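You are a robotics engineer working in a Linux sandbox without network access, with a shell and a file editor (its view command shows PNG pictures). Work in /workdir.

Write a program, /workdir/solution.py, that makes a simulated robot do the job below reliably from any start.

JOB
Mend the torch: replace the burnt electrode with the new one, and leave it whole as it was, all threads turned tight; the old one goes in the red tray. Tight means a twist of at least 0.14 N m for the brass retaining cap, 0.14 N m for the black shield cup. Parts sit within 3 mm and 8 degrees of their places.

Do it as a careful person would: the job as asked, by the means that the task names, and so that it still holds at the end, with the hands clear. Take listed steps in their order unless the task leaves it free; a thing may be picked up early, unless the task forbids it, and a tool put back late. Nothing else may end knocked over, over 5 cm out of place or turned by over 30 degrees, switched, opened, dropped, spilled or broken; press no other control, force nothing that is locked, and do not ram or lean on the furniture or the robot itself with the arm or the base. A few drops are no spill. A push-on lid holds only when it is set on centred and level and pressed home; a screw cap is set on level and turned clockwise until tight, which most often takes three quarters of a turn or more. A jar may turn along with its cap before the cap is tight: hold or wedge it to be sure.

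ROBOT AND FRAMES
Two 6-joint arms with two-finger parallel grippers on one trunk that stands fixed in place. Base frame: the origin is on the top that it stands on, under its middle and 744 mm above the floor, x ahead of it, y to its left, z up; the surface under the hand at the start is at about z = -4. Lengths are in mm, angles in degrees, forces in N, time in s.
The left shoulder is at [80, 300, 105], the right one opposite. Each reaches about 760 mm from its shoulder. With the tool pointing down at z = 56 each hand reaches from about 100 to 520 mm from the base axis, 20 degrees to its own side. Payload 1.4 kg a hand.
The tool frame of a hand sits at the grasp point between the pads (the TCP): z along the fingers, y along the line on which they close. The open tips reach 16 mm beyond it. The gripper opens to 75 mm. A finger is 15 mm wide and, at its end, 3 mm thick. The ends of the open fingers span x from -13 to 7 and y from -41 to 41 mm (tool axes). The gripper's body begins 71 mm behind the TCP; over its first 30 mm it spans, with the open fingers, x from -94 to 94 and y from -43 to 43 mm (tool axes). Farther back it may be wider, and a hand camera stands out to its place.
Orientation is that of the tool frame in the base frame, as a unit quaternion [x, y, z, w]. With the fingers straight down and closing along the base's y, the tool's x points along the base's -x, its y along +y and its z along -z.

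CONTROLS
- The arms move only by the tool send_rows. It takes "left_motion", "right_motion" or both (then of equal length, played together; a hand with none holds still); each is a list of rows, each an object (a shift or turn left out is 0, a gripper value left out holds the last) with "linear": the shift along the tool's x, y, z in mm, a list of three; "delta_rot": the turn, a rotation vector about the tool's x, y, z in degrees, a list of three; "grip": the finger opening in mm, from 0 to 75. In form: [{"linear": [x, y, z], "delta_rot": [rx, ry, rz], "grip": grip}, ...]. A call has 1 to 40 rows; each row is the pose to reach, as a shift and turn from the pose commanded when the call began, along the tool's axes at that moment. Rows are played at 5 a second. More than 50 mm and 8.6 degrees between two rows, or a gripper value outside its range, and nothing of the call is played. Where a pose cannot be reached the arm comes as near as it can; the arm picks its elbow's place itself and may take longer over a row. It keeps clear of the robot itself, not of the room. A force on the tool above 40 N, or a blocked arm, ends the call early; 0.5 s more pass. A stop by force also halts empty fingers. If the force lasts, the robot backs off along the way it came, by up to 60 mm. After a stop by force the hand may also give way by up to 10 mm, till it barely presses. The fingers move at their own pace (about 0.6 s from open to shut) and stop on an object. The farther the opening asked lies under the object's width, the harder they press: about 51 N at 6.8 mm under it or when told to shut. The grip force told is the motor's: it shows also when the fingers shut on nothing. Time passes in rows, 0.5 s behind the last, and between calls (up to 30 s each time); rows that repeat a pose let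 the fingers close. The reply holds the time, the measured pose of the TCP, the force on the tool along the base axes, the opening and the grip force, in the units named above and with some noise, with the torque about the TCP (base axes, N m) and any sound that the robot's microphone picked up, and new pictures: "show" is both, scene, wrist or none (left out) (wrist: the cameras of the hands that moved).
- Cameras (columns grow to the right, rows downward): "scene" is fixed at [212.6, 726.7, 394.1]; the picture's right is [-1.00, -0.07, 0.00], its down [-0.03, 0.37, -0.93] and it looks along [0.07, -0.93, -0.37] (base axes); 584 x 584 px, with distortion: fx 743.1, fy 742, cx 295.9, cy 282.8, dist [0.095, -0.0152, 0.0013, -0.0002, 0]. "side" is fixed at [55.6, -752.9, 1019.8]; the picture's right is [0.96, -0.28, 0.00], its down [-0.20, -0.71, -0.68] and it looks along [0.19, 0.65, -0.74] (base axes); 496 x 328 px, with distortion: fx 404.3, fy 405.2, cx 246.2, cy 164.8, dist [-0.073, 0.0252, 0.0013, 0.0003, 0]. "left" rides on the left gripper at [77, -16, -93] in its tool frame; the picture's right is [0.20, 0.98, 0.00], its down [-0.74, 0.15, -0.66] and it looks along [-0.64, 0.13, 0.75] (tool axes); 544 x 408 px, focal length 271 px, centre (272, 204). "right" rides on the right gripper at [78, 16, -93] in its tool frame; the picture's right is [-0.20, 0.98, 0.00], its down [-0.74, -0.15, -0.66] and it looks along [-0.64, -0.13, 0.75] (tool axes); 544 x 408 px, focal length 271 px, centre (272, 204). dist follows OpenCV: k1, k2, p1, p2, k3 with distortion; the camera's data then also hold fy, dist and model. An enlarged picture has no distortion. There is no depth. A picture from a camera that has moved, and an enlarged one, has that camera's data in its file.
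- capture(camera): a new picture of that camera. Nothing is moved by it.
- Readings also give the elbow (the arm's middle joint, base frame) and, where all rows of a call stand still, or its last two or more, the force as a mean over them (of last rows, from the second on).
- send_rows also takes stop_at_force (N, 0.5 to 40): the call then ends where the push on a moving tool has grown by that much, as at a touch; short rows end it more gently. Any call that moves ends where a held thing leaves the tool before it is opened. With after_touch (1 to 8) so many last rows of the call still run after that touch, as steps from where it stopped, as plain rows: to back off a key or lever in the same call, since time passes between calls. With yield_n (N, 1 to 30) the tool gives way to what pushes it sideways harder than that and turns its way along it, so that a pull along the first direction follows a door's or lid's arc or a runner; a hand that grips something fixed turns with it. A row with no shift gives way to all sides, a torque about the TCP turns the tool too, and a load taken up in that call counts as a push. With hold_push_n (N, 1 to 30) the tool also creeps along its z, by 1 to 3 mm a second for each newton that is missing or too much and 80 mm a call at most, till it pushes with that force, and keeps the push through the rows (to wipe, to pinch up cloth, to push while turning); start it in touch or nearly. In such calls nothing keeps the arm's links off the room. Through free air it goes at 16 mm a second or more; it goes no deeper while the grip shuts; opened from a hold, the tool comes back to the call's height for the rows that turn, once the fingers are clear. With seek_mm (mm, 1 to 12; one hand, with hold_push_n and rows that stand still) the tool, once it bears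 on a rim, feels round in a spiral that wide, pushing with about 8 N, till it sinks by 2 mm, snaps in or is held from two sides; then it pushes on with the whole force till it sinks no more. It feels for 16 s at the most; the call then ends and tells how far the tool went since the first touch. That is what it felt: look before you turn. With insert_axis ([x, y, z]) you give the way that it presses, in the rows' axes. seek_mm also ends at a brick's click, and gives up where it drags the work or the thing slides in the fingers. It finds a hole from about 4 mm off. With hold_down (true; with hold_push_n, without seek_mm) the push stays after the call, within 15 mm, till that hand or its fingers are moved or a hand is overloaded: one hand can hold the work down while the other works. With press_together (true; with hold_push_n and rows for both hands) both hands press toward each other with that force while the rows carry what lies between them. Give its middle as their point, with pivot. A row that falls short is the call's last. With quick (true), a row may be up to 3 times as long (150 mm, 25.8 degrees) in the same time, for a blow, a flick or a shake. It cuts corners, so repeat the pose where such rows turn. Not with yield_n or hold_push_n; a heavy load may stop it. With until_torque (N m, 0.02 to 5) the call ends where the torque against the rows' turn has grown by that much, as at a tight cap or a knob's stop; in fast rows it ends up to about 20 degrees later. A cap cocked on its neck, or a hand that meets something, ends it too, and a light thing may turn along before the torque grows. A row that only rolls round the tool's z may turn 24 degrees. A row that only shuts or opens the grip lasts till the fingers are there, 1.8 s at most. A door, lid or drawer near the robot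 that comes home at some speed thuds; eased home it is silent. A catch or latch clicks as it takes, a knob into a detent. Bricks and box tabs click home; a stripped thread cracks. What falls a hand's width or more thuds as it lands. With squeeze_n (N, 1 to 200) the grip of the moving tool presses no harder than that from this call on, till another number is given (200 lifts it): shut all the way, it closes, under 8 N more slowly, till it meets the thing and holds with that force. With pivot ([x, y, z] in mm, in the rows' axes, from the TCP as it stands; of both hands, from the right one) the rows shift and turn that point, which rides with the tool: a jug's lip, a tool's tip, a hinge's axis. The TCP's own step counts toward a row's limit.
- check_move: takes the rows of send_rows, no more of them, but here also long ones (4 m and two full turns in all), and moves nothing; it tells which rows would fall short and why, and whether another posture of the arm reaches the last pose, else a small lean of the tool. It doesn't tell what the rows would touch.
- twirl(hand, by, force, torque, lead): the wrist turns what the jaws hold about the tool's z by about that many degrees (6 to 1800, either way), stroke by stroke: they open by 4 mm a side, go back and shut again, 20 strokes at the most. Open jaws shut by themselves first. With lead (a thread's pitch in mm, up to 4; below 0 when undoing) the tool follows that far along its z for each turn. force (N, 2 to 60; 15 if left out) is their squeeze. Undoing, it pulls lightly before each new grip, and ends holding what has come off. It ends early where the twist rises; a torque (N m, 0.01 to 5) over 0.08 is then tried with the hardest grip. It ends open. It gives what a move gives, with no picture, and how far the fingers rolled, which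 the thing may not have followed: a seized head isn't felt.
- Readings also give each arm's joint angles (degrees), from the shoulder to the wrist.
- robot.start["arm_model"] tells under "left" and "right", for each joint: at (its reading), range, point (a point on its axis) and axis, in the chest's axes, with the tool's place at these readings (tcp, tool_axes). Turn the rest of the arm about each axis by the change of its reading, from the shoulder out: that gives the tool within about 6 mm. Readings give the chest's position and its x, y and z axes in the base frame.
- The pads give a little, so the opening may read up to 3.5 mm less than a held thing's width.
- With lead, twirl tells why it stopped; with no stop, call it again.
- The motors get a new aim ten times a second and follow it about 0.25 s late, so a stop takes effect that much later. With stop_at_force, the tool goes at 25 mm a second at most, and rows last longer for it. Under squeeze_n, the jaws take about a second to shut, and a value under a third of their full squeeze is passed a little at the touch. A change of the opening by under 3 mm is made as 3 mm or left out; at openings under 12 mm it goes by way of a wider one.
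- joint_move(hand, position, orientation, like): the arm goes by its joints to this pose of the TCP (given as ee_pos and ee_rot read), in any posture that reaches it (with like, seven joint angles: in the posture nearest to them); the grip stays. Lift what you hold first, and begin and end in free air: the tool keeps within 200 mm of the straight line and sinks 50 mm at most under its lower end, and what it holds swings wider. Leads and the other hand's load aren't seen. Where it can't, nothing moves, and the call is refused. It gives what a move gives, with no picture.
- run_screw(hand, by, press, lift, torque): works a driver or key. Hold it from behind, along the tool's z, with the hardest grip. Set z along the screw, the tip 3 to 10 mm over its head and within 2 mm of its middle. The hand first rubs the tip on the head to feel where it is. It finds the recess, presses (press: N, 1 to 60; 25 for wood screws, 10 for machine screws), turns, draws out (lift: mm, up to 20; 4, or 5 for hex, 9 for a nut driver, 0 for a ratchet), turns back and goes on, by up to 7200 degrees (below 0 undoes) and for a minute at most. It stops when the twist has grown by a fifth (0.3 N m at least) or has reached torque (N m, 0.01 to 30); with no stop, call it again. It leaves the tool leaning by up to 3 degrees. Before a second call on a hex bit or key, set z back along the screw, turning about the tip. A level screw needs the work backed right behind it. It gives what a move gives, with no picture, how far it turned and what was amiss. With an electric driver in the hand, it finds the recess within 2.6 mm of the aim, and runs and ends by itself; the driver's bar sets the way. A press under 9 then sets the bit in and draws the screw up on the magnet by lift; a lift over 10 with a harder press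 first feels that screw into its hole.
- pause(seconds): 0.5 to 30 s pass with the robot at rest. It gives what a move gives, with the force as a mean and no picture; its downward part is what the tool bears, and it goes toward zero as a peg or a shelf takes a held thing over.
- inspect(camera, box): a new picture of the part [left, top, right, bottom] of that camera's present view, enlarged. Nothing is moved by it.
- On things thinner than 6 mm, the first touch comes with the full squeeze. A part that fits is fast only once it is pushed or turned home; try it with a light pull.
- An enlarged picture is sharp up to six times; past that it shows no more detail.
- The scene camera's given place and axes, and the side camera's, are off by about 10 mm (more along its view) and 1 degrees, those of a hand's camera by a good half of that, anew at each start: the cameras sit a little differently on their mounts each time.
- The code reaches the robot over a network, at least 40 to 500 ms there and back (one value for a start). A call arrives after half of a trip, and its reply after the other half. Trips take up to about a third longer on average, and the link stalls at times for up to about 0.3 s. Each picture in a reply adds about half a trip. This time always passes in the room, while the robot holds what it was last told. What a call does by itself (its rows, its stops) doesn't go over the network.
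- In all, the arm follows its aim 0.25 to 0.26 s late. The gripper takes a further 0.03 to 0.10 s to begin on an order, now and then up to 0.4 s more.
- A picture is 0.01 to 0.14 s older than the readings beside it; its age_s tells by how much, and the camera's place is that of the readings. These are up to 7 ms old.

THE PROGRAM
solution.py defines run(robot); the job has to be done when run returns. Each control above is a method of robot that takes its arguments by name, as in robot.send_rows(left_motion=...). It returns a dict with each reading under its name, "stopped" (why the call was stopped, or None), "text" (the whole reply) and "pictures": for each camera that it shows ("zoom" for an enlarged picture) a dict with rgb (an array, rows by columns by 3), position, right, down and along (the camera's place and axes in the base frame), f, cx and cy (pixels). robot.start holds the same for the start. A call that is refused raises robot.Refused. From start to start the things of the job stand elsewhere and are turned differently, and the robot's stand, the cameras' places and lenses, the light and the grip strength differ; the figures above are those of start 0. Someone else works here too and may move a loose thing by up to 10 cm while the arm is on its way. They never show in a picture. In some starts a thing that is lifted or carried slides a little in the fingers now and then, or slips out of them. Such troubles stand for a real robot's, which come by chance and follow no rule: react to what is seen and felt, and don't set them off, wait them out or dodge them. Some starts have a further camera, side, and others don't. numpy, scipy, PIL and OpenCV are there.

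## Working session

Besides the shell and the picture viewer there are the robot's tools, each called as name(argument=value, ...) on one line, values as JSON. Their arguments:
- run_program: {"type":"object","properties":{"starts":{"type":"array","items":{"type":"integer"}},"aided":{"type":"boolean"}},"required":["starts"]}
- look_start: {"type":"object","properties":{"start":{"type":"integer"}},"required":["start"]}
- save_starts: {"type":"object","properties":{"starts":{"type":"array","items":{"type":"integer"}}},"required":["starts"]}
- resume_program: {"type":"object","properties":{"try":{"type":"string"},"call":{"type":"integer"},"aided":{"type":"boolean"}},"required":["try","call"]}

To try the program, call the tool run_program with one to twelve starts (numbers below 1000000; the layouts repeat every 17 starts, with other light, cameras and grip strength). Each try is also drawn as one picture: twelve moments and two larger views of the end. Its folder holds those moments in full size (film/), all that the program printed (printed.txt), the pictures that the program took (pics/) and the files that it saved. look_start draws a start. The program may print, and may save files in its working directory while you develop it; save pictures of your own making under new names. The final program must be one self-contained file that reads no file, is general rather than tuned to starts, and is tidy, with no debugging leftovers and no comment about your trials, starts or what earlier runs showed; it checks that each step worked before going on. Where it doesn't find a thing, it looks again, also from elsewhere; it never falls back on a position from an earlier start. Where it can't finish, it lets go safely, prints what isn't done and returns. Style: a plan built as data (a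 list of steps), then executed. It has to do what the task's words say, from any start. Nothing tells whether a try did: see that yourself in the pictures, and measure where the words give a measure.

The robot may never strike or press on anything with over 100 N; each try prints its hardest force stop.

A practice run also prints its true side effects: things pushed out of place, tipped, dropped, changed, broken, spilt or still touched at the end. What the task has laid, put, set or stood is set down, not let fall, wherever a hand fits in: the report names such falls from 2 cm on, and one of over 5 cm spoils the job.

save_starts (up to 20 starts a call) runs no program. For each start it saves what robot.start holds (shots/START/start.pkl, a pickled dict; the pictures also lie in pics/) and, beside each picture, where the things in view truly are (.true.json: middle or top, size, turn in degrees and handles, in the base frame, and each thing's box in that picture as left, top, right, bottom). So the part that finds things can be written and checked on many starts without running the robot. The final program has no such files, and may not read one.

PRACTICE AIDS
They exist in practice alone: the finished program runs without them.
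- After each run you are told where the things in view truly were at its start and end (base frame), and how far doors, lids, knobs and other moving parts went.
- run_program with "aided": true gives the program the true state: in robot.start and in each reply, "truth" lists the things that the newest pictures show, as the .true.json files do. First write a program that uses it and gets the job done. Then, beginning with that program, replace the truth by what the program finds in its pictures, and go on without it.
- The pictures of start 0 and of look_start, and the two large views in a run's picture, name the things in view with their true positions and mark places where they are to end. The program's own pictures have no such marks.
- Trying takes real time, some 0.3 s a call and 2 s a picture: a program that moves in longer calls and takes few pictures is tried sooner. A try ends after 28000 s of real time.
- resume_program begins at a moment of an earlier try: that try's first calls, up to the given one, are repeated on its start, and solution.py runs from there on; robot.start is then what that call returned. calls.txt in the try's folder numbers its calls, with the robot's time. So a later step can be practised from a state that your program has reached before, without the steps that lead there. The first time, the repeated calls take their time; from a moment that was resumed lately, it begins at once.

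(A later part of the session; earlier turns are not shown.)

View /workdir/v/a.png

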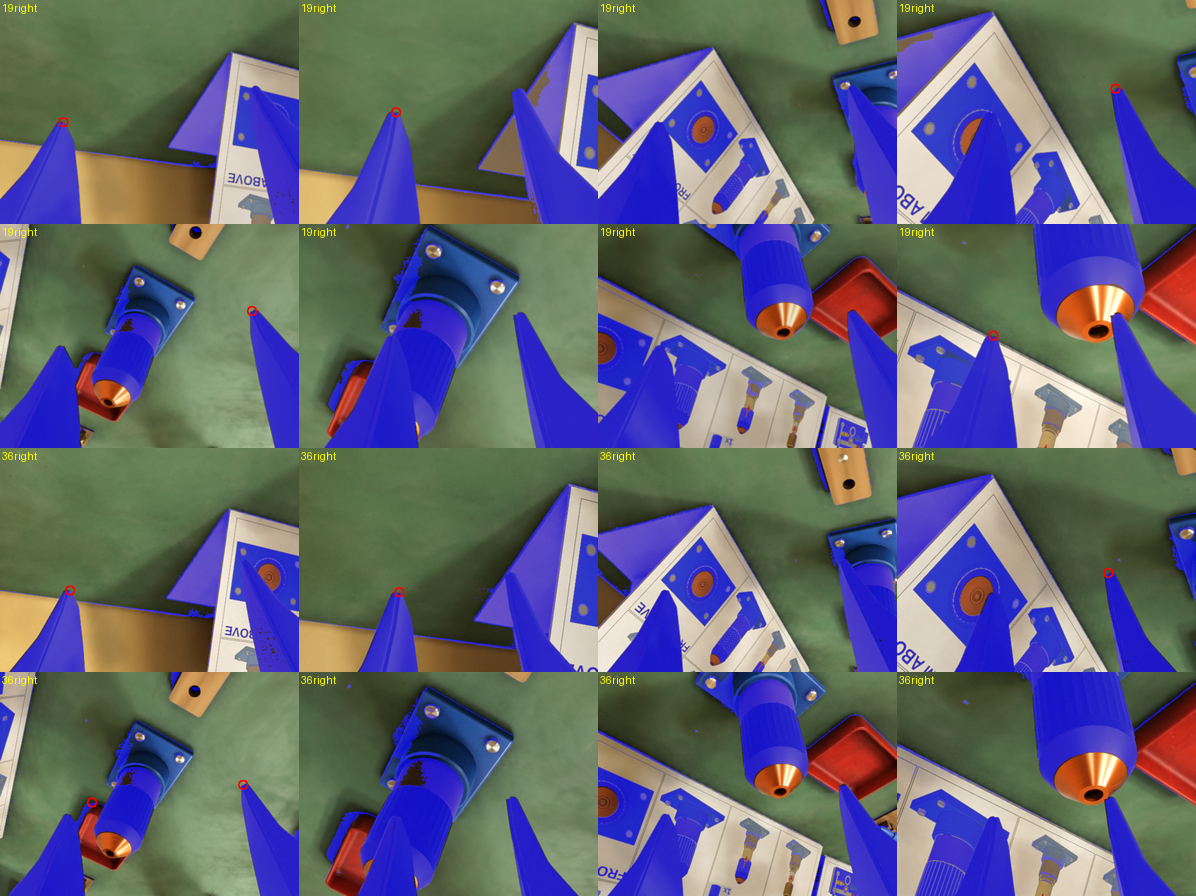

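```bash
cd /workdir && ls -la . src dev && cat mk.sh && wc -l src/*.py
```

```text
.:
total 136
drwxr-xr-x  9 agent agent  4096 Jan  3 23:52 .
drwxr-xr-x 22 root  root   4096 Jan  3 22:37 ..
drwxr-xr-x  7 agent agent  4096 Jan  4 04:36 dev
-rw-r--r--  1 agent agent   245 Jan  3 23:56 mk.sh
-rw-r--r--  1 agent agent   757 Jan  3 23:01 mont.py
drwxr-xr-x  2 agent agent  4096 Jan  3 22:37 pics
drwxr-xr-x 68 agent agent  4096 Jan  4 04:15 runs
drwxr-xr-x 19 agent agent  4096 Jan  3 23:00 shots
-rw-r--r--  1 agent agent 87986 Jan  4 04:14 solution.py
drwxr-xr-x  2 agent agent  4096 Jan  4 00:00 src
drwxr-xr-x  3 agent agent  4096 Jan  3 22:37 start0
drwxr-xr-x  2 agent agent  4096 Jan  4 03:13 v

dev:
total 55364
drwxr-xr-x 7 agent agent     4096 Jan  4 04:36 .
drwxr-xr-x 9 agent agent     4096 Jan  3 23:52 ..
-rw-r--r-- 1 agent agent     3633 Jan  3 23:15 a1.py
-rw-r--r-- 1 agent agent     4865 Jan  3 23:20 a2.py
-rw-r--r-- 1 agent agent     1712 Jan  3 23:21 a3.py
-rw-r--r-- 1 agent agent     1794 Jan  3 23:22 a4.py
-rw-r--r-- 1 agent agent     1893 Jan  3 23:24 a5.py
-rw-r--r-- 1 agent agent     1043 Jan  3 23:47 a6.py
-rw-r--r-- 1 agent agent     1623 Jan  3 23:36 arm0.py
-rw-r--r-- 1 agent agent     1483 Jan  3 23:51 c1.py
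-rw-r--r-- 1 agent agent     1162 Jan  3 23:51 c2.py
-rw-r--r-- 1 agent agent      506 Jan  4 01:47 calls.py
-rw-r--r-- 1 agent agent      914 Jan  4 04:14 e.py
-rw-r--r-- 1 agent agent     1037 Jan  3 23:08 e1.py
-rw-r--r-- 1 agent agent     1531 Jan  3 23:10 e2.py
-rw-r--r-- 1 agent agent     1111 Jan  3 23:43 e3.py
-rw-r--r-- 1 agent agent      273 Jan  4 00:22 ed.py
-rw-r--r-- 1 agent agent      921 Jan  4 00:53 ex.py
-rw-r--r-- 1 agent agent     7936 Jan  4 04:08 hook.py
-rw-r--r-- 1 agent agent     1793 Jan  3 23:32 kin.py
-rw-r--r-- 1 agent agent      243 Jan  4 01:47 lg.sh
-rw-r--r-- 1 agent agent     1715 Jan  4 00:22 lib.py
-rw-r--r-- 1 agent agent      855 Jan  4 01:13 map.py
-rw-r--r-- 1 agent agent      757 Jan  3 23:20 mont.py
-rw-r--r-- 1 agent agent      609 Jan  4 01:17 nudge.py
-rw-r--r-- 1 agent agent     3017 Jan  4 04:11 plan.py
-rw-r--r-- 1 agent agent     2036 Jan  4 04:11 plan2.py
-rw-r--r-- 1 agent agent 56479710 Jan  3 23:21 poses.pkl
-rw-r--r-- 1 agent agent      680 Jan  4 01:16 probe.py
-rw-r--r-- 1 agent agent      574 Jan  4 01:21 probe2.py
-rw-r--r-- 1 agent agent      243 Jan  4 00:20 raw.py
-rw-r--r-- 1 agent agent      915 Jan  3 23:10 rec0.py
-rw-r--r-- 1 agent agent     2193 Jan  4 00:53 reg.py
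-rw-r--r-- 1 agent agent      327 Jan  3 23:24 show.py
-rw-r--r-- 1 agent agent      898 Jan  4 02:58 slips.py
-rw-r--r-- 1 agent agent      551 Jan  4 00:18 sm.py
drwxr-xr-x 2 agent agent     4096 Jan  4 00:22 src_v1
drwxr-xr-x 2 agent agent     4096 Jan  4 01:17 src_v2
drwxr-xr-x 2 agent agent     4096 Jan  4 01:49 src_v3
drwxr-xr-x 2 agent agent     4096 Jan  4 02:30 src_v4
drwxr-xr-x 2 agent agent     4096 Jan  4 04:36 src_v5
-rw-r--r-- 1 agent agent      968 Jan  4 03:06 t1.py
-rw-r--r-- 1 agent agent      609 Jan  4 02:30 t2.py
-rw-r--r-- 1 agent agent      243 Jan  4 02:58 t3.py
-rw-r--r-- 1 agent agent      558 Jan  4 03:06 t4.py
-rw-r--r-- 1 agent agent      464 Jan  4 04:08 t5.py
-rw-r--r-- 1 agent agent      959 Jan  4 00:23 t6.py
-rw-r--r-- 1 agent agent      995 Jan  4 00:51 t7.py
-rw-r--r-- 1 agent agent     1482 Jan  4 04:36 tips.py
-rw-r--r-- 1 agent agent     4303 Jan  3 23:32 x0.py

src:
total 96
drwxr-xr-x 2 agent agent  4096 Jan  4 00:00 .
drwxr-xr-x 9 agent agent  4096 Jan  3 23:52 ..
-rw-r--r-- 1 agent agent 12022 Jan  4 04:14 1_geometry.py
-rw-r--r-- 1 agent agent 13057 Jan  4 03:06 2_vision.py
-rw-r--r-- 1 agent agent 13071 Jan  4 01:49 3_arm.py
-rw-r--r-- 1 agent agent 18788 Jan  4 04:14 4_bench.py
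-rw-r--r-- 1 agent agent 23093 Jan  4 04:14 5_job.py
# usage: mk.sh final | mk.sh [extra python line]
cd /workdir
cat src/[1-9]_*.py > solution.py
if [ "$1" != final ]; then cat dev/hook.py >> solution.py; echo "_UPTO = 99" >> solution.py; echo "$1" >> solution.py; fi
python3 -c "import solution"
  277 src/1_geometry.py
  232 src/2_vision.py
  271 src/3_arm.py
  327 src/4_bench.py
  474 src/5_job.py
 1581 total
```

```bash
cd /workdir && cat src/4_bench.py
```

```text
# --------------------------------------------------------------------------------------- bench

CELL = 5.0
LEVELS = np.r_[0:48:8, 48:300:14]
# Ways to travel, the shortest first: least height, greatest distance from the shoulder.
ROUTES = ((0, 999), (110, 999), (145, 999), (185, 999), (185, 280), (185, 200))
# Survey poses of the left hand, mirrored for the right: place from the shoulder, heading.
SURVEY = [((190, -20), -15), ((190, -60), -65), ((180, -110), -115), ((170, -200), -40)]
# Views of the torch: heading from the arm's own, pitch, roll, distance from the torch, height.
CALIBRATION_VIEWS = [(0, 12, 0, 65, 180), (0, 15, 80, 55, 175), (-40, 22, 0, 80, 165), (-50, 0, 0, 45, 160),
                     (0, 30, 0, 90, 160), (50, 0, 0, 45, 160), (40, 22, 0, 80, 165), (0, 15, -80, 55, 175),
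                     (25, 15, 0, 110, 85), (-25, 22, 0, 110, 85)]
# Close views of a loose thing, the best first: heading from the arm's own, pitch, height.
CLOSE_VIEWS = [(-30, 10, 130), (30, 10, 130), (-30, 15, 170), (30, 15, 170), (0, 25, 170), (-70, 5, 160),
               (70, 5, 160), (0, 35, 130), (25, 35, 110), (-25, 35, 110), (0, 35, 70)]
# How far a guess may be off: turns about x, y, z and shifts along them.
UNKNOWN = (4, 4, 10, 30, 30, 30)
CALIBRATED = (0.2, 0.2, 0.2, 1, 1, 1)
STANDING = (0.5, 0.5, 6, 10, 10, 1.5)
FALLEN = (8, 8, 12, 10, 10, 2)
LOOSE = (4, 4, 4, 2.5, 2.5, 3)


class Bench:
    """What stands where, and how the arms look at it and move among it."""

    def __init__(self, robot):
        self.arms = [Arm(robot, 'left'), Arm(robot, 'right')]
        self.things = make_things()
        self.whole_torch, self.torch, self.tray = self.things.pop('whole torch'), self.things['torch'], self.things['tray']
        self.parts = [thing for thing in self.things.values() if isinstance(thing, Part)]
        self.album, self.mishaps = [], []
        self.clutter = self.newcomers = np.zeros((0, 3))
        self.table = self.axis = None

    # Moving.

    def partner(self, arm):
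        return self.arms[arm is self.arms[0]]

    def by_distance(self, point):
        return sorted(self.arms, key=lambda arm: arm.distance(point))

    def known(self, *but):
        return [thing for thing in self.things.values() if not thing.astray and thing not in but]

    def obstacles(self, *but):
        clouds = [self.clutter, self.newcomers]
        for thing in self.known(*but):
            hollow = (abs(thing.cloud) < TRAY_INSIDE).all(axis=1) & (thing is self.tray)
            clouds.append(to_world(thing.pose, thing.cloud[~hollow]))
        return cKDTree(np.vstack(clouds))

    def gaps(self, obstacles, tool, opening):
        """How far the hand is from the obstacles near it. Clutter is a guess and never counts as touched."""
        near = np.array(obstacles.query_ball_point(to_world(tool, (-20, 0, -110)), 185), int)
        gaps = hand_gaps(to_local(tool, obstacles.data[near]), opening)
        return np.r_[np.where(near < len(self.clutter), np.maximum(gaps, 0.1), gaps), 99]

    def raised(self, arm, tool, height, reach=999):
        """Joint angles that put the tool at least that high and within that reach, leaning it if they must."""
        outward = toward(arm.heading(tool[:3, 3]))
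        place = arm.shoulder + outward * min(arm.distance(tool[:3, 3]), reach) + UP * max(tool[2, 3], height)
        for tilt in range(0, 91, 6):
            joints, reached = arm.solve(pose(turn(np.cross(outward, UP) * tilt) @ tool[:3, :3], place))
            if reached:
                return joints
        raise Setback(f'a place is out of the {arm.hand} arm\'s reach')

    def travel(self, arm, tool, opening=None):
        """Takes the hand to that pose by the shortest way that is clear."""
        obstacles, opening = self.obstacles(arm.load), None if arm.load else opening

        def tightness(joints):
            frame = arm.model.tool(joints)
            carried = to_world(frame @ arm.grasp, arm.load.cloud) if arm.load else to_world(frame, [PAD])
            return 12 - min(12, self.gaps(obstacles, frame, opening or arm.opening).min(), lowest_point(frame, 75),
                            obstacles.query(carried, distance_upper_bound=20)[0].min(), carried[:, 2].min())

        options = []
        for height, reach in ROUTES:
            stops = [self.raised(arm, arm.tool, height), self.raised(arm, arm.tool, height, reach),
                     self.raised(arm, tool, height, reach), self.raised(arm, tool, height)]
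            options.append((sum(map(tightness, np.linspace(stops[1], stops[2], 25)[1:-1])), stops))
            if not options[-1][0]:
                break
        arm.sweep(min(options, key=first)[1] + [self.raised(arm, tool, 0)], opening)

    def rest(self, arm, work=None):
        """Parks the hand well beside the work, where its camera has the torch in view."""
        place = arm.shoulder + [165, 0, 225]
        for point, room in ((self.torch.centre, 310), (work, 270)):
            if point is not None:
                place[1] = arm.side * max(arm.side * place[1], arm.side * point[1] + room)
        to_torch = (self.torch.centre + 50 * UP - place) @ aim(arm.heading(place), 20)
        tool = pose(aim(arm.heading(place), 20, np.clip(bearing(-to_torch), -108, 108)), place)
        if abs(self.raised(arm, tool, 0) - arm.joints).max() > 4:
            self.travel(arm, tool, opening=75)

    def bring(self, arm, tool, opening=None):
        """Takes the hand to that pose while the other one keeps out of its way."""
        self.rest(self.partner(arm), min(tool[:3, 3], arm.tool[:3, 3], key=lambda point: arm.side * point[1]))
        self.travel(arm, tool, opening)
        self.rest(self.partner(arm), tool[:3, 3])

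    def face(self, arm, point, heading, pitch, roll, distance, height, unlike=()):
        """Brings the camera to a view of the point. False if there is no reach or room for it,
        or if it would show no more than the views that it is to be unlike."""
        rotation = aim(arm.heading(point) + heading, pitch, roll)
        tool = pose(rotation, np.r_[point[:2], height] - distance * toward(bearing(rotation @ [-1, 0, 1.2])))
        sight = unit(to_world(tool, arm.model.true_mount[:3, 3]) - point)
        if (any(sight @ unit(view.eye - point) > 0.92 for view in unlike) or not arm.solve(tool)[1]
                or not 125 < arm.distance(tool[:3, 3]) < 440 or self.gaps(self.obstacles(), tool, 75).min() < 8):
            return False
        self.bring(arm, tool, opening=75)
        return True

    # Looking.

    def look(self, arm, point=None, radius=None):
        return arm.view(arm.picture(point, radius), self.partner(arm))

    def measure(self, thing, views, guess, slack, search=8.0):
        """Fits the thing near the guess, after a coarse search up to that far from it."""
        others = self.known(thing, self.tray) if thing in self.things.values() else []
        rows = [np.c_[np.diag(1 / np.array(slack[3:])), np.zeros(3)]]
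        for view in views:
            pixel = max(view.depth(to_world(guess, thing.middle)), 30) / view.focal
            score, shift = match(view, thing, guess, shift_grid(search, search, max(1, search / 15)) / pixel, others)
            if score > 0.3:
                rows.append(np.c_[view.camera[:3, :2].T, shift * pixel])
        rows = np.vstack(rows)
        shift = np.linalg.lstsq(rows[:, :3], rows[:, 3], rcond=None)[0]
        near = Fit(thing, views, guess, slack, others, reach=3)
        far = Fit(thing, views, shifted(guess, shift), slack, others, reach=np.clip(thing.radius / 4, 4, 10))
        return far if far.quality > near.quality + 0.03 else near

    def measure_loose(self, part, views, guesses):
        """The first convincing fit from one of these guesses, or else the best. None may lie under the seat."""
        fits = []
        for guess in guesses:
            fits.append(self.measure(part, views, guess, LOOSE))
            if self.on_torch(fits[-1].pose) and fits[-1].pose[2, 3] < part.seat - 3.5:
                fits[-1].quality = 0.0
            if fits[-1].quality > 0.85:
                break
        return max(fits, key=lambda fit: fit.quality + 0.08 * (fit is fits[0]))

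    def measure_on_torch(self, part, *guesses):
        """Fits a part on or over the torch in both cameras, whose places the torch itself corrects."""
        part.pose, top, views = guesses[0], max(guess[2, 3] for guess in guesses) + part.height, []
        for arm in self.arms:
            view = self.look(arm, to_world(self.torch.pose, UP * (top + 20) / 2), (top - 20) / 2 + 12)
            fit = self.measure(self.torch, [view], self.torch.pose, CALIBRATED)
            if fit.quality > 0.6:
                view.camera = self.torch.pose @ inv(fit.pose) @ view.camera
                views.append(view)
        return self.measure_loose(part, views, guesses)

    def seat(self, part, screwed=False):
        return pose(LEVEL, np.r_[self.axis, part.seat + part.thread * (not screwed)])

    def on_torch(self, frame):
        return bool(frame is not None and frame[2, 3] > 50 and norm(frame[:2, 3] - self.torch.pose[:2, 3]) < 20)

    def stack_top(self, but):
        return max([self.torch.height] + [part.pose[2, 3] + part.height for part in self.parts
                                          if part is not but and self.on_torch(part.pose)])

    def survey(self):
        """Looks over the table with both hands, learns the fingertips' places and finds the torch."""
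        def visit(arm, place, heading):
            place = arm.shoulder + [place[0], place[1] * arm.side, 190]
            roll = arm.heading(place) - heading * arm.side
            arm.sweep([self.raised(arm, pose(aim(arm.heading(place), 10, roll), place), 0)], opening=75)

        self.album = []
        for arm in self.arms:
            visit(arm, *SURVEY[0])
        for arm in self.arms:
            overviews, close_ups = [], []
            for stop in SURVEY:
                visit(arm, *stop)
                overviews.append(arm.picture())
                close_ups.append(arm.picture(to_world(arm.tool, fingertips(0)[0]), 46))
                arm.release(30)
                close_ups.append(arm.picture(to_world(arm.tool, fingertips(0)[0]), 30))
            visit(arm, *SURVEY[0])
            arm.gains = white_balance(overviews)
            for picture in close_ups:
                tool = arm.model.tool(picture['joints'])
                arm.model.tips += find_fingertips(arm.view(picture), tool, picture['opening'])
            if len(arm.model.tips) < 4:
                raise Setback(f'the {arm.hand} camera does not see its fingertips')
            arm.model.update(self.whole_torch)
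            self.album += [(arm, picture) for picture in overviews]
        views = [arm.view(picture) for arm, picture in self.album]
        fits = [Fit(self.whole_torch, [view], options[0][1], UNKNOWN, reach=10)
                for view in views for options in candidates(view, self.whole_torch)[:2] if options[0][0] > 0.3]
        fits = [fit for fit in fits if fit.quality > 0.7]
        if not fits:
            raise Setback('the torch is not to be seen')
        best = min(fits, key=lambda fit: np.trace(fit.spread) / fit.quality ** 4).pose
        self.torch.pose = self.whole_torch.pose = pose(turn(UP * bearing(best[:3, 0])), best[:3, 3] * [1, 1, 0])
        self.axis, self.torch.astray = best[:2, 3], False
        for part in self.parts:
            if part is not self.things['new']:
                part.pose, part.astray = self.seat(part, screwed=True), False

    def sight_torch(self, arm):
        torch, doubt = self.whole_torch, 12 if arm.model.sightings else 50
        picture = arm.picture(torch.centre - 12 * UP, 62 + doubt)
        view = arm.view(picture)
        fit = self.measure(torch, [view], torch.pose, UNKNOWN, search=doubt)
        fit = Fit(torch, [view], fit.pose, UNKNOWN, reach=4)
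        if fit.quality > 0.7:
            arm.model.add_sighting(picture['joints'], fit)
            arm.model.update(torch)
            self.album.append((arm, picture))

    def calibrate(self, arm):
        """Learns the arm's errors from views of the torch from many sides."""
        for viewpoint in CALIBRATION_VIEWS:
            high_enough = len(arm.model.sightings) >= 3 or viewpoint[-1] >= 160
            if high_enough and self.face(arm, self.whole_torch.centre, *viewpoint):
                self.sight_torch(arm)
        self.rest(arm)
        self.sight_torch(arm)
        if len(arm.model.sightings) < 6:
            raise Setback(f'the {arm.hand} camera has too few good views of the torch')

    def map_table(self):
        """Takes all space as cluttered through which no camera has seen the green table top.

        From its edge that faces the torch, a thing is taken to rise no steeper than a leaning board.
        """
        mast = np.mean([arm.shoulder for arm in self.arms], axis=0) - self.arms[0].chain.points[0] * [1, 0, 0]
        grid = mast + np.stack(np.meshgrid(np.arange(-40, 640, CELL), np.arange(-560, 560, CELL), LEVELS,
                                           indexing='ij'), axis=-1)
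        empty = np.zeros(grid.shape[:3], bool)
        for arm, picture in self.album:
            view = arm.view(picture)
            green = cv2.erode(cv2.medianBlur(view.shade('green'), 3) * view.clear, np.ones((3, 3)),
                              iterations=int(view.focal / 150))
            empty |= sample(green, view.project(grid.reshape(len(grid), -1, 3))).reshape(empty.shape) > 0.5
        empty = np.logical_or.accumulate(empty, axis=2)
        cells = grid[:, :, 0, :2]
        from_mast = norm(cells - mast[:2], axis=2)[..., None]
        known = cKDTree(np.vstack([to_world(thing.pose, thing.cloud)[:, :2] for thing in self.known()]))
        empty |= (from_mast < 85) | (known.query(cells, distance_upper_bound=20)[0] < 12)[..., None]
        ways = (cells - cells[0, 0]) / CELL + unit(self.torch.centre[:2] - cells) * np.arange(30)[:, None, None, None]
        covered = ndimage.map_coordinates(~empty[..., 0], np.moveaxis(ways, -1, 0), order=0)
        full = ~empty & (LEVELS < 20 + 2 * CELL * np.cumprod(covered, axis=0).sum(axis=0)[..., None])
        full |= from_mast < np.interp(LEVELS, *MAST_FOOT)
        self.clutter = grid[full & ~ndimage.binary_erosion(full, border_value=1)] + 4 * UP
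        self.table = cKDTree(grid[..., 0, :][~full[..., 0]])

    def near_table(self, thing, frame):
        return self.table.query(to_world(frame, thing.middle) * [1, 1, 0])[0] < 55

    def still_bare(self, arm, place, radius):
        """Looks whether the table is still bare round the place, and notes what is not."""
        view = self.look(arm, place, radius + 15)
        cells = self.table.data[self.table.query_ball_point(place, radius)]
        sight = cells[:, None] + unit(view.eye - cells)[:, None] * np.arange(0, 200, 5)[:, None]
        cells = cells[self.obstacles().query(sight, distance_upper_bound=20)[0].min(axis=1) > 10]
        strange = cv2.medianBlur(1 - view.shade('green'), 5) * cv2.erode(view.clear, np.ones((15, 15)))
        cells = cells[sample(strange, view.project(cells[None]))[0] > 0.8]
        if len(cells) >= 6:
            self.newcomers = np.vstack([self.newcomers] + [cells + UP * level for level in range(4, 50, 8)])
        return len(cells) < 6

    def examine(self, thing, point):
        """Looks closely from two sides for the thing near the point and notes its pose if it is there."""
        def likelihood(fit):
            return fit.quality + (thing.bottom(fit.pose) < 2.2) * (0.08 if lean(fit.pose) < 10 else 0.03)

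        views = []
        for arm, (heading, pitch, height) in itertools.product(self.by_distance(point), CLOSE_VIEWS):
            if len(views) < 2 and self.face(arm, point, heading, pitch, 0, pitch * height / 50, height, views):
                views.append(self.look(arm, point, max(thing.radius, thing.height / 2) + 25))
        others, half_outline = self.known(thing, self.tray), thing.height + 2 * thing.radius
        guesses = [guess for view in views for options in candidates(view, thing, others)[:2]
                   for rank, (score, guess) in enumerate(options)
                   if score > 0.3 and (rank < 3 or np.allclose(guess[:3, :3], LEVEL))]
        fits = [Fit(thing, views, guess, FALLEN, others) for guess in guesses]
        for fit in fits:
            checks = [Fit(thing, [view], fit.pose, CALIBRATED, others, reach=2) for view in views]
            fit.quality = np.mean([min(check.quality, check.support / half_outline) for check in checks])
        fits = [fit for fit in fits if fit.quality > 0.7 and -6 < thing.bottom(fit.pose) < 20]
        if fits:
            thing.pose = views[-1].above_table(thing, max(fits, key=likelihood).pose)
            outline = cKDTree(to_world(thing.pose, thing.cloud)[:, :2])
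            self.newcomers = self.newcomers[outline.query(self.newcomers[:, :2])[0] > 12 + thing.height]
        return bool(fits)

    def overviews(self, point):
        """Views in which to look for a thing: earlier ones, then new ones round the point and the torch."""
        if point is None:
            yield [arm.view(picture) for arm, picture in self.album if picture['f'] == arm.lens['f']]
            point = self.torch.centre
        places = [point] + [point + 110 * toward(heading) for heading in (180, -90, 90, 0)]
        places += [self.torch.centre + 220 * toward(heading) for heading in (-130, -90, -45, 45, 90, 130)]
        for place in places:
            for arm in self.by_distance(place):
                if arm.distance(place) < 480 and (self.face(arm, place, 0, 10, 0, 50, 190)
                                                  or self.face(arm, place, 0, 20, 0, 100, 190)):
                    yield [self.look(arm)]

    def search(self, thing):
        """Finds a thing that stands or lies somewhere on the table."""
        last = None if thing.pose is None else thing.centre
        hub = self.torch.centre if last is None else last
        thing.astray, tried = True, []
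        for views in self.overviews(last):
            others = self.known(thing, self.tray)
            leads = [options[0] for view in views for options in candidates(view, thing, others)]
            for score, guess in sorted(leads, key=lambda lead: norm(lead[1][:3, 3] - hub) / 700 - lead[0])[:3]:
                point = to_world(guess, thing.middle)
                if score > 0.35 and self.near_table(thing, guess) and sum(norm(point - old) < 15 for old in tried) < 2:
                    tried.append(point)
                    if self.examine(thing, point):
                        thing.astray = False
                        return
        raise Setback(f'the {thing.name} is not to be found')
```

```bash
cd /workdir && cat src/1_geometry.py src/2_vision.py
```

```text
"""Mend the plasma torch: take it apart, swap the electrode and put it together again.

Lengths are in mm and angles in degrees. Poses are 4 x 4 matrices in the bench frame, which lies
close to the base frame but has z = 0 on the table top. Both arms are calibrated against the
torch, which is bolted down, and all things are measured by their outlines in the hand cameras.
"""
import itertools

import cv2
import numpy as np
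from numpy.linalg import inv, norm
from scipy import ndimage
from scipy.optimize import least_squares
from scipy.spatial import cKDTree
from scipy.spatial.transform import Rotation


class Setback(Exception):
    """A step did not have its effect; it may be tried again."""


# ------------------------------------------------------------------------------------ geometry

UP = np.array([0.0, 0.0, 1.0])
LEVEL = np.eye(3)


def first(option):
    return option[0]


def turn(vector):
    return cv2.Rodrigues(np.radians(np.asarray(vector, float)))[0]


def turn_vector(rotation):
    return np.degrees(Rotation.from_matrix(rotation).as_rotvec())


def pose(rotation, position):
    result = np.eye(4)
    result[:3, :3], result[:3, 3] = rotation, position
    return result


def shifted(frame, shift):
    return pose(frame[:3, :3], frame[:3, 3] + shift)


def to_world(frame, points):
    return np.asarray(points) @ frame[:3, :3].T + frame[:3, 3]


def to_local(frame, points):
    return (np.asarray(points) - frame[:3, 3]) @ frame[:3, :3]


def difference(frame, reference, pivot=(0, 0, 0)):
    """The turn and the shift of the pivot that lead from the reference to the frame."""
    return np.r_[turn_vector(frame[:3, :3] @ reference[:3, :3].T),
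                 to_world(frame, pivot) - to_world(reference, pivot)]


def displaced(frame, change, pivot=(0, 0, 0)):
    """The inverse of difference."""
    rotation = turn(change[:3]) @ frame[:3, :3]
    return pose(rotation, to_world(frame, pivot) + change[3:] - rotation @ pivot)


def unit(vectors):
    return vectors / (norm(vectors, axis=-1, keepdims=True) + 1e-12)


def bearing(vector):
    return np.degrees(np.arctan2(vector[1], vector[0]))


def toward(heading):
    return turn(UP * heading)[:, 0]


def swing(start, end):
    """The shortest rotation that takes one direction to another."""
    axis = np.cross(start, end) + [1e-9, 0, 0]
    return turn(unit(axis) * np.degrees(np.arctan2(norm(axis), np.dot(start, end))))


def lean(frame):
    return np.degrees(np.arccos(np.clip(frame[2, 2], -1, 1)))


def aim(heading, pitch, roll=0):
    """Fingers down, leaning forward by pitch toward the heading, the camera trailing."""
    return turn(UP * heading) @ turn([0, 180 - pitch, 0]) @ turn(UP * roll)


# -------------------------------------------------------------------------------------- shapes

class Solid:
    """A profile of (radius, height) of one colour, swept round a point or round a rectangle."""

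    def __init__(self, colour, profile, core=(0, 0), at=(0, 0)):
        self.colour, self.core, self.at = colour, np.array(core), np.array(at)
        self.radii, self.heights = np.array(profile, float).T
        around = np.radians(np.arange(3, 360, 6))
        ring = np.c_[np.cos(around), np.sin(around)]
        rings = [np.c_[self.at + np.sign(ring) * self.core * (r > 0) + r * ring, np.full(len(ring), z)]
                 for r, z in [(0, profile[0][1]), *profile, (0, profile[-1][1])]]
        self.mesh = np.array(rings)
        self.beside = np.roll(self.mesh, -1, axis=1)
        self.normals = unit(np.cross(self.beside[1:] - self.mesh[:-1], self.mesh[1:] - self.beside[:-1]))

    def contains(self, points):
        out = norm(np.maximum(abs(points[..., :2] - self.at) - self.core, 0), axis=-1)
        return out < np.interp(points[..., 2], self.heights, self.radii, 0, 0)

    def outline(self, eye, spacing):
        """Evenly spaced points of the outline as seen from the eye, their outward normals, and
        whether the surface there is seen edge-on, so that it mirrors what lies behind it."""
        facing = np.sum(self.normals * unit(eye - self.mesh[:-1]), axis=2)
        faces = np.dstack([self.normals, facing])
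        rims = np.dstack([self.mesh[1:-1], self.beside[1:-1], faces[:-1], faces[1:]])
        sides = np.dstack([self.mesh[:-1], self.mesh[1:], np.roll(faces, 1, axis=1), faces])
        edges = np.vstack([rims, sides]).reshape(-1, 14)
        edges = edges[edges[:, 9] * edges[:, 13] < 0]
        ends = np.r_[0, np.cumsum(norm(edges[:, 3:6] - edges[:, :3], axis=1))]
        where = np.interp(np.arange(spacing / 2, ends[-1] - 1e-6, spacing), ends, np.arange(len(ends)))
        edges, share = edges[where.astype(int)], where[:, None] % 1
        points = edges[:, :3] * (1 - share) + edges[:, 3:6] * share
        normals = unit(edges[:, 6:9] * abs(edges[:, 13:]) + edges[:, 10:13] * abs(edges[:, 9:10]))
        sight = unit(eye - points)[:, None] * np.arange(-30, 31, 2)[:, None]
        outer = ~self.contains((points + 0.7 * normals)[:, None] + sight).any(axis=1)
        return points[outer], normals[outer], edges[outer][:, [9, 13]].max(axis=1) < 0.3


class Thing:
    """A rigid group of solids. Its frame lies in the middle of its foot; if astray, it has to be looked for."""

    def __init__(self, name, solids):
        self.name, self.solids, self.pose, self.astray = name, solids, None, True
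        corners = np.vstack([solid.mesh.reshape(-1, 3) for solid in solids])
        self.height = corners[:, 2].max()
        self.radius = norm(corners[:, :2], axis=1).max()
        self.middle = UP * self.height / 2
        self.spacing = np.clip(self.radius / 12, 1, 3)
        step = np.clip(self.radius / 4, 3, 7)
        across = np.linspace(-0.98, 0.98, 2 * int(self.radius / step) + 1) * self.radius
        levels = np.linspace(0.1, self.height - 0.1, int(self.height / step) + 2)
        grid = np.stack(np.meshgrid(across, across, levels), axis=-1).reshape(-1, 3)
        self.cloud = np.vstack([grid[self.contains(grid)], corners[::5]])

    @property
    def centre(self):
        return to_world(self.pose, self.middle)

    def contains(self, points):
        return np.any([solid.contains(points) for solid in self.solids], axis=0)

    def bottom(self, frame):
        return to_world(frame, self.cloud)[:, 2].min()

    def resting_turns(self):
        return [turn(UP * heading) for heading in range(0, 180, 10)]


class Part(Thing):
    """A round part of the torch.

    seat is the height of its foot on the torch, hold the height over the foot at which it is
    gripped, thread how much higher it rests before it is screwed down, and lying how far it
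    leans when it lies on its side. It is gripped across its axis unless by_ends is set.
    """

    def __init__(self, name, solids, seat, hold, thread=0.0, lying=90, reversible=False):
        super().__init__(name, solids)
        self.seat, self.hold, self.thread, self.lying, self.reversible = seat, hold, thread, lying, reversible
        self.by_ends = False

    @property
    def width(self):
        return self.height if self.by_ends else 2 * self.radius

    @property
    def opening(self):
        return min(75, self.width + (24 if lean(self.pose) < 45 else 16))

    @property
    def grip_point(self):
        return self.middle if self.by_ends else UP * self.hold

    def resting_turns(self):
        lying = [turn(self.lying * toward(heading)) for heading in range(0, 360, 20)]
        return [LEVEL, *lying] + ([] if self.reversible else [turn([180, 0, 0])])

    def ways_to_rest(self, place, cost, tilt):
        """Targets (cost, pose) for setting it down at the place, leaning by that much to any side."""
        turns = [turn(tilt * toward(heading)) for heading in range(0, 360, 30 if tilt else 360)]
        frames = [pose(rotation, place - rotation @ self.middle) for rotation in turns]
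        return [(cost, shifted(frame, UP * (place[2] - self.bottom(frame)))) for frame in frames]

    def slides(self):
        """Its pose in the fingers, and poses into which it may have slid."""
        return [shifted(self.pose, -UP * slide) for slide in np.arange(0, self.height - self.hold + 3, 7)]


def make_things():
    screws = [Solid('steel', [(4.55, 8), (4.55, 11.3), (3.85, 12)], at=(x, y))
              for x in (-40, 40) for y in (-24, 24)]
    stand = [Solid('blue', [(0.5, 0), (1.5, 1), (1.5, 7), (0.5, 8)], core=(48.2, 33.35)),
             Solid('blue', [(28, 8), (28, 30.7), (27, 31.7)]),
             Solid('brown', [(23, 31.7), (23, 61), (22, 62)]), *screws]
    spigot = Solid('brass', [(19.8, 62), (19.8, 73), (18.8, 74), (13.8, 74.01), (13.8, 83), (12.8, 84)])
    electrode = [(4.35, 0), (4.65, 0.3), (4.65, 11.8), (6.25, 11.81), (6.25, 35.5), (4.2, 39.9)]

    def cup(z):
        return [Solid('black', [(23.7, z + 0.3), (23.6, z + 47.1), (17.5, z + 57)]),
                Solid('copper', [(16.85, z + 57), (6.6, z + 67.8)])]

    return {
        'whole torch': Thing('torch', stand + cup(62)),
        'torch': Thing('torch', stand + [spigot]),
        'tray': Thing('red tray', [Solid('red', [(6, 0), (8.9, 3), (10.5, 22.7), (9.3, 24.2)], core=(44.2, 29.6))]),
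        'burnt': Part('burnt electrode', [Solid('brown', electrode)], seat=72, hold=24),
        'new': Part('new electrode', [Solid('copper', electrode)], seat=72, hold=24),
        'ring': Part('swirl ring', [Solid('cream', [(10, 0), (10.5, 0.5), (10.5, 15.5), (10, 16)])],
                     seat=84, hold=9.5, reversible=True),
        'nozzle': Part('nozzle', [Solid('copper', [(10.8, 0), (10.8, 9.4), (8.6, 9.41), (8.6, 13.8), (3.2, 24.9)])],
                       seat=100, hold=9, lying=115),
        'cap': Part('retaining cap', [Solid('brass', [(17, 0), (17, 33), (12.2, 38.2)])],
                    seat=75.6, hold=15, thread=3.1),
        'cup': Part('shield cup', cup(0), seat=62, hold=25, thread=4.7),
    }


TRAY_FLOOR = 4
TRAY_INSIDE = (48, 33, 30)
# The hand in its tool frame, as sections across z: z, least x, most x, thickness along y.
FINGER = np.array([[-71, -80, 14, 24], [-52, -52, 14, 23], [-30, -32, 11, 14], [0, -13, 7, 5.5],
                   [16, -4, 4.5, 3]], float)
# Gripper body, wrist, and camera with its bracket, each as two opposite corners of a box.
HOUSINGS = np.array([[[-94, -52, -105], [14, 52, -71]], [[-100, -40, -260], [-5, 40, -105]],
                     [[-10, -32, -135], [94, 32, -80]]], float)
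# Where the fingers grip a part, and how far they reach.
PAD = np.array([0.0, 0.0, 9.0])
TIPS = FINGER[-1, 0]
# The mast between the arms: its middle line in the base frame, and heights and radii of its foot.
MAST_SPINE = ((0, 0, 0), (0, 0, 50), (-110, 0, 280))
MAST_FOOT = ((45, 62, 90, 130), (55, 40, 32, 0))


def hand_blocks(opening):
    """The corners of the convex pieces of both fingers and of the gripper body."""
    blocks = [[(x, side * (opening / 2 + y), z) for z, *span, thickness in sections
               for x in span for y in (0, thickness)]
              for sections in zip(FINGER, FINGER[1:]) for side in (-1, 1)]
    return np.array(blocks + [list(itertools.product(*HOUSINGS[0].T))])


def hand_gaps(points, opening):
    """How far points in the tool frame are from the hand; the housings count as 8 mm bigger."""
    x, y, z = points.T
    least, most, thickness = (np.interp(z, FINGER[:, 0], FINGER[:, k]) for k in (1, 2, 3))
    y = abs(y) - opening / 2
    outside = np.c_[np.maximum(least - x, x - most), np.maximum(-y, y - thickness),
                    np.maximum(FINGER[0, 0] - z, z - TIPS)]
    gaps = norm(np.maximum(outside, 0), axis=1)
    for low, high in HOUSINGS:
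        gaps = np.minimum(gaps, norm(points - np.clip(points, low, high), axis=1) - 8)
    return gaps


def lowest_point(tool, opening):
    """The height of the hand's lowest corner; the housings count as 8 mm bigger."""
    corners = [corner for box in HOUSINGS for corner in itertools.product(*box.T)]
    return min(to_world(tool, hand_blocks(opening))[..., 2].min(), to_world(tool, corners)[:, 2].min() - 8)


# -------------------------------------------------------------------------------------- vision

TABLE_RGB = np.array([98, 120, 81], np.float32)
# Hue, saturation and value of each colour, each as the four corners of a trapezoid.
ANY = (-999, -998, 998, 999)
COLOURS = {
    'red': ((-30, -20, 8, 13), (0.45, 0.6, 2, 3), (25, 40, 998, 999)),
    'copper': ((6, 11, 28, 34), (0.5, 0.68, 2, 3), (35, 60, 998, 999)),
    'brass': ((28, 34, 60, 72), (0.45, 0.62, 2, 3), (25, 45, 998, 999)),
    'brown': ((2, 9, 32, 45), (0.18, 0.3, 0.62, 0.75), (12, 22, 140, 190)),
    'cream': (ANY, (-2, -1, 0.45, 0.62), (60, 105, 998, 999)),
    'black': (ANY, (-2, -1, 0.28, 0.4), (-2, -1, 100, 135)),
    'finger': (ANY, (-2, -1, 0.5, 0.65), (-2, -1, 100, 135)),
}
# Where a line of sight is tested, before and behind a point, for what hides it or blends with it.
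SIGHT_STEPS = np.r_[np.geomspace(1.5, 170, 36), -np.geomspace(1.5, 80, 24)][:, None]
# How wide a band along a shiny outline may take on the colour of its background.
MIRROR_BAND = 0.5


def white_balance(pictures):
    """Gains that give the table its usual colour in these pictures of one camera."""
    pixels = np.vstack([picture['rgb'][::4, ::4].reshape(-1, 3) for picture in pictures]).astype(np.float32)
    table = pixels[pixels[:, 1] > 1.03 * pixels[:, [0, 2]].max(axis=1)]
    return TABLE_RGB / np.median(table, axis=0) if len(table) > 500 else np.ones(3, np.float32)


class View:
    """A picture of a hand camera with its place in the bench frame."""

    def __init__(self, picture, gains, camera, hands):
        self.camera, self.focal = camera, picture['f']
        self.centre = np.array([picture['cx'], picture['cy']]) - 0.5
        self.rgb = cv2.GaussianBlur(picture['rgb'].astype(np.float32), (0, 0), 0.7) * gains
        self.shades = {}
        self.clear = np.ones(self.rgb.shape[:2], np.float32)
        for block in (block for tool, opening in hands for block in to_world(tool, hand_blocks(opening))):
            if self.depth(block).min() > 5:
                cv2.fillConvexPoly(self.clear, cv2.convexHull(self.project(block).round().astype(np.int32)), 0)

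    @property
    def eye(self):
        return self.camera[:3, 3]

    def depth(self, points):
        return to_local(self.camera, points)[..., 2]

    def project(self, points):
        local = to_local(self.camera, points)
        return local[..., :2] / np.maximum(local[..., 2:], 1) * self.focal + self.centre

    def hit(self, pixel, height):
        """Where the line of sight through the pixel comes down to that height."""
        ray = self.camera[:3, :3] @ np.r_[(pixel - self.centre) / self.focal, 1]
        return self.eye + ray * (height - self.eye[2]) / min(ray[2], -1e-3)

    def above_table(self, thing, frame):
        """That pose of the thing, slid along the line of sight if it reaches well under the table top."""
        sight = self.eye - frame[:3, 3]
        return shifted(frame, sight / sight[2] * max(0, -2 - thing.bottom(frame)))

    def shade(self, colour):
        """For each pixel, from 0 to 1, how well it has that colour."""
        if colour not in self.shades:
            red, green, blue = cv2.split(self.rgb)
            if colour == 'blue':
                shade = ((blue - np.maximum(red, green)) / (blue + green + 10) + 0.04) / 0.14
            elif colour == 'green':
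                shade = np.min([(green - np.maximum(red, blue)) / (green + 15) / 0.06,
                                (green - (red + blue) / 2 - 3) / 4, (205 - red) / 20], axis=0)
            elif colour == 'steel':
                shade = 1 - self.shade('blue')
            else:
                hue, saturation, value = cv2.split(cv2.cvtColor(self.rgb, cv2.COLOR_RGB2HSV))
                channels = ((hue + 60) % 360 - 60, saturation * value / (value + 4), value)
                shade = np.min([np.interp(channel, corners, (0, 1, 1, 0))
                                for channel, corners in zip(channels, COLOURS[colour])], axis=0)
                shade = np.minimum(shade, 1 - self.shade('green'))
            self.shades[colour] = np.clip(shade, 0, 1).astype(np.float32)
        return self.shades[colour]

    def outlines(self, thing, frame, others=()):
        """For each solid of the thing in that pose: its colour and the outline that is in sight."""
        for solid in thing.solids:
            points, normals, glancing = solid.outline(to_local(frame, self.eye), thing.spacing)
            points, normals = to_world(frame, points), normals @ frame[:3, :3].T
            band = points[:, None] + normals[:, None] * [[-1.5], [0], [1]]
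            seen = sample(self.clear, self.project(band)).min(axis=1) > 0.99
            sight = (points + 0.7 * normals)[:, None] + unit(self.eye - points)[:, None] * SIGHT_STEPS
            for other, place in [(thing, frame)] + [(other, other.pose) for other in others]:
                local = to_local(place, sight)
                if (norm(local[..., :2], axis=2) < other.radius).any():
                    for piece in other.solids:
                        matters = (SIGHT_STEPS[:, 0] > 0) | (piece.colour == solid.colour)
                        seen &= ~piece.contains(local[:, matters]).any(axis=1)
            if seen.any():
                yield solid.colour, points[seen], normals[seen], glancing[seen]

    def edge_offsets(self, colour, points, normals, reach):
        """How far out along each normal a thing of that colour ends; NaN where it does not within reach.

        The signs of an edge are that the colour ends, that the table begins, and sheer contrast.
        """
        pixel = self.depth(points).mean() / self.focal
        step = max(pixel / 2, reach / 30)
        flank = int(max(2.5 * pixel, 0.4 * reach, 0.7) / step)
        count = int(max(reach, 2 * pixel) / step)
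        along = (np.arange(-count - flank, count + flank) + 0.5) * step
        pixels = self.project(points[:, None] + normals[:, None] * along[:, None])

        def flanks(image):
            sums = np.insert(np.cumsum(sample(image, pixels), axis=1), 0, 0, axis=1) / flank
            return np.array([sums[:, flank:-flank] - sums[:, :-2 * flank], sums[:, 2 * flank:] - sums[:, flank:-flank]])

        own, green, rgb = flanks(self.shade(colour)), flanks(self.shade('green')), np.log(flanks(self.rgb) + 12)
        signs = (np.maximum(own[0] - own[1], 0) + 0.5 * np.maximum(green[1] - green[0], 0)
                 + 0.55 * np.tanh(1.5 * norm(rgb[0] - rgb[1], axis=2)) * (1 - 0.6 * green[0]))
        best = np.argmax(signs - 0.1 * np.linspace(-1, 1, 2 * count + 1) ** 2, axis=1)
        offsets = (best - count) * step
        if colour != 'blue':
            fine = offsets[:, None] + np.linspace(-2.5, 2.5, 11) * pixel
            rgb = sample(self.rgb, self.project(points[:, None] + normals[:, None] * fine[..., None]))
            contrast = rgb[:, :1] - rgb[:, -1:]
            inside = np.sum((rgb - rgb[:, -1:]) * contrast, axis=2) / (np.sum(contrast ** 2, axis=2) + 1)
            offsets = offsets + (np.clip(inside, 0, 1).mean(axis=1) - 0.5) * 5.5 * pixel
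        return np.where((signs.max(axis=1) > 0.3) & (abs(best - count) < count), offsets, np.nan)


def sample(image, pixels):
    if not pixels.size:
        return np.zeros(pixels.shape[:-1])
    return cv2.remap(image, pixels.astype(np.float32), None, cv2.INTER_LINEAR)


class Fit:
    """The pose near a first guess at which a thing's outline lies best on the edges in the views.

    slack tells how far the guess may be off (three turns, three shifts), quality is the share of
    the outline in sight that lies on an edge, support the length of that, and spread the
    covariance of the pose.
    """

    def __init__(self, thing, views, guess, slack, others=(), reach=6.0):
        self.pose, self.quality, self.support = guess, 0.0, 0.0
        prior = np.diag(1 / np.r_[slack, MIRROR_BAND] ** 2)
        for reach in np.maximum(reach * np.array([1, 0.7, 0.45, 0.25, 0.1]), 1.3):
            rows = [np.c_[np.radians(np.cross(points - to_world(self.pose, thing.middle), normals)), normals,
                          glancing, view.edge_offsets(colour, points, normals, reach), view.depth(points) / view.focal]
                    for view in views for colour, points, normals, glancing in view.outlines(thing, self.pose, others)]
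            rows = np.vstack(rows + [np.zeros((0, 9))])
            found = rows[np.isfinite(rows[:, 7])]
            if len(found) < 8:
                self.quality = 0.0
                return
            slopes, offsets, pixel = found[:, :7], found[:, 7], found[:, 8]
            pull, change = prior[:, :6] @ difference(self.pose, guess, thing.middle), np.zeros(7)
            for scale in reach * np.array([1, 0.5, 0.25, 0.2, 0.2]):
                weights = 1 / (1 + ((offsets - slopes @ change) / scale) ** 2) / (0.4 ** 2 + pixel ** 2)
                spread = inv(slopes.T * weights @ slopes + prior)
                change = spread @ (slopes.T * weights @ offsets - pull)
            self.pose, self.spread = displaced(self.pose, change[:6], thing.middle), spread[:6, :6]
            agreeing = np.sum(abs(offsets - slopes @ change) < 0.45 + 0.6 * pixel)
            self.quality, self.support = agreeing / max(len(rows), 25), agreeing * thing.spacing


def match(view, thing, frame, shifts, others=()):
    """The best of these shifts in the picture for the thing's outline, with its score up to 1."""
    scores, count = np.zeros(len(shifts)), 0
    margin = np.clip(thing.radius / 8, 1.8, 4)
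    for colour, points, normals, _ in view.outlines(thing, frame, others):
        inner, outer = (view.project(points + side * margin * normals)[::2] + shifts[:, None] for side in (-1, 1))
        inner, alike, table = (sample(view.shade(name) * view.clear, pixels)
                               for name, pixels in ((colour, inner), (colour, outer), ('green', outer)))
        scores += np.sum(inner * (0.75 * (1 - alike) + 0.25 * table), axis=1)
        count += inner.shape[1]
    best = np.argmax(scores)
    return scores[best] / max(count, 25), shifts[best]


def shift_grid(half_width, half_height, step):
    xs, ys = (np.arange(-(half // step), half // step + 1) * step for half in (half_width, half_height))
    return np.stack(np.meshgrid(xs, ys), axis=-1).reshape(-1, 2)


def candidates(view, thing, others=()):
    """Poses on the table in which the thing would explain a patch of its colour, best first."""
    mask = (view.shade(thing.solids[0].colour) * view.clear > 0.5).astype(np.uint8)
    mask = cv2.morphologyEx(mask, cv2.MORPH_OPEN, np.ones((3, 3)))
    mask = cv2.morphologyEx(mask, cv2.MORPH_CLOSE, np.ones((5, 5)))
    anchor = UP * thing.solids[0].heights.max() / 2
    found = []
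    for left, top, width, height, area in cv2.connectedComponentsWithStats(mask)[2][1:]:
        middle = np.array([left + width / 2, top + height / 2])
        pixel = view.depth(view.hit(middle, anchor[2])) / view.focal
        if pixel * view.focal > 650 or area * pixel ** 2 < 0.35 * thing.radius ** 2 + 25:
            continue
        step = max(1, 1.2 * thing.spacing / pixel, max(width, height) / 50)
        shifts, options = shift_grid(width / 2, height / 2, step), []
        for rotation in thing.resting_turns():
            level = -((thing.cloud - anchor) @ rotation[2]).min()
            frame = pose(rotation, view.hit(middle, level) - rotation @ anchor)
            score, shift = match(view, thing, frame, shifts, others)
            options.append((score, pose(rotation, view.hit(middle + shift, level) - rotation @ anchor)))
        found.append(sorted(options, key=lambda option: -option[0]))
    return sorted(found, key=lambda options: -options[0][0])


def fingertips(opening):
    return np.array([[4.5, side * (opening / 2 + 1.3), 15.5] for side in (-1, 1)])


def find_fingertips(view, tool, opening):
    """Pairs of a fingertip in the tool frame and the direction in which the camera sees it."""
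    labels = ndimage.label(ndimage.binary_opening(view.shade('finger') > 0.5, iterations=2))[0]
    rows, columns = np.nonzero(np.isin(labels, labels[-1][labels[-1] > 0]))
    dark = np.c_[columns, rows]
    tips = fingertips(opening)
    expected = view.project(to_world(tool, tips))
    roots = view.project(to_world(tool, tips * [1, 1 + 8 / opening, -1]))
    for tip, pixel, other, root in zip(tips, expected, expected[::-1], roots):
        away = norm(dark - pixel, axis=1)
        near = dark[(away < 0.17 * view.focal) & (away < norm(dark - other, axis=1))]
        if len(near):
            along = unit(pixel - root)
            reach = near @ along
            apex = near[reach > reach.max() - view.focal / 135].mean(axis=0)
            apex += along * (reach.max() + 0.3 - apex @ along)
            beyond = apex + view.focal / 60 * np.array([[toward(bearing(along) + side)[:2] for side in (-60, 0, 60)]])
            if norm(apex - pixel) < 0.16 * view.focal and sample(view.shade('green'), beyond).min() > 0.5:
                yield tip, (apex - view.centre) / view.focal
```

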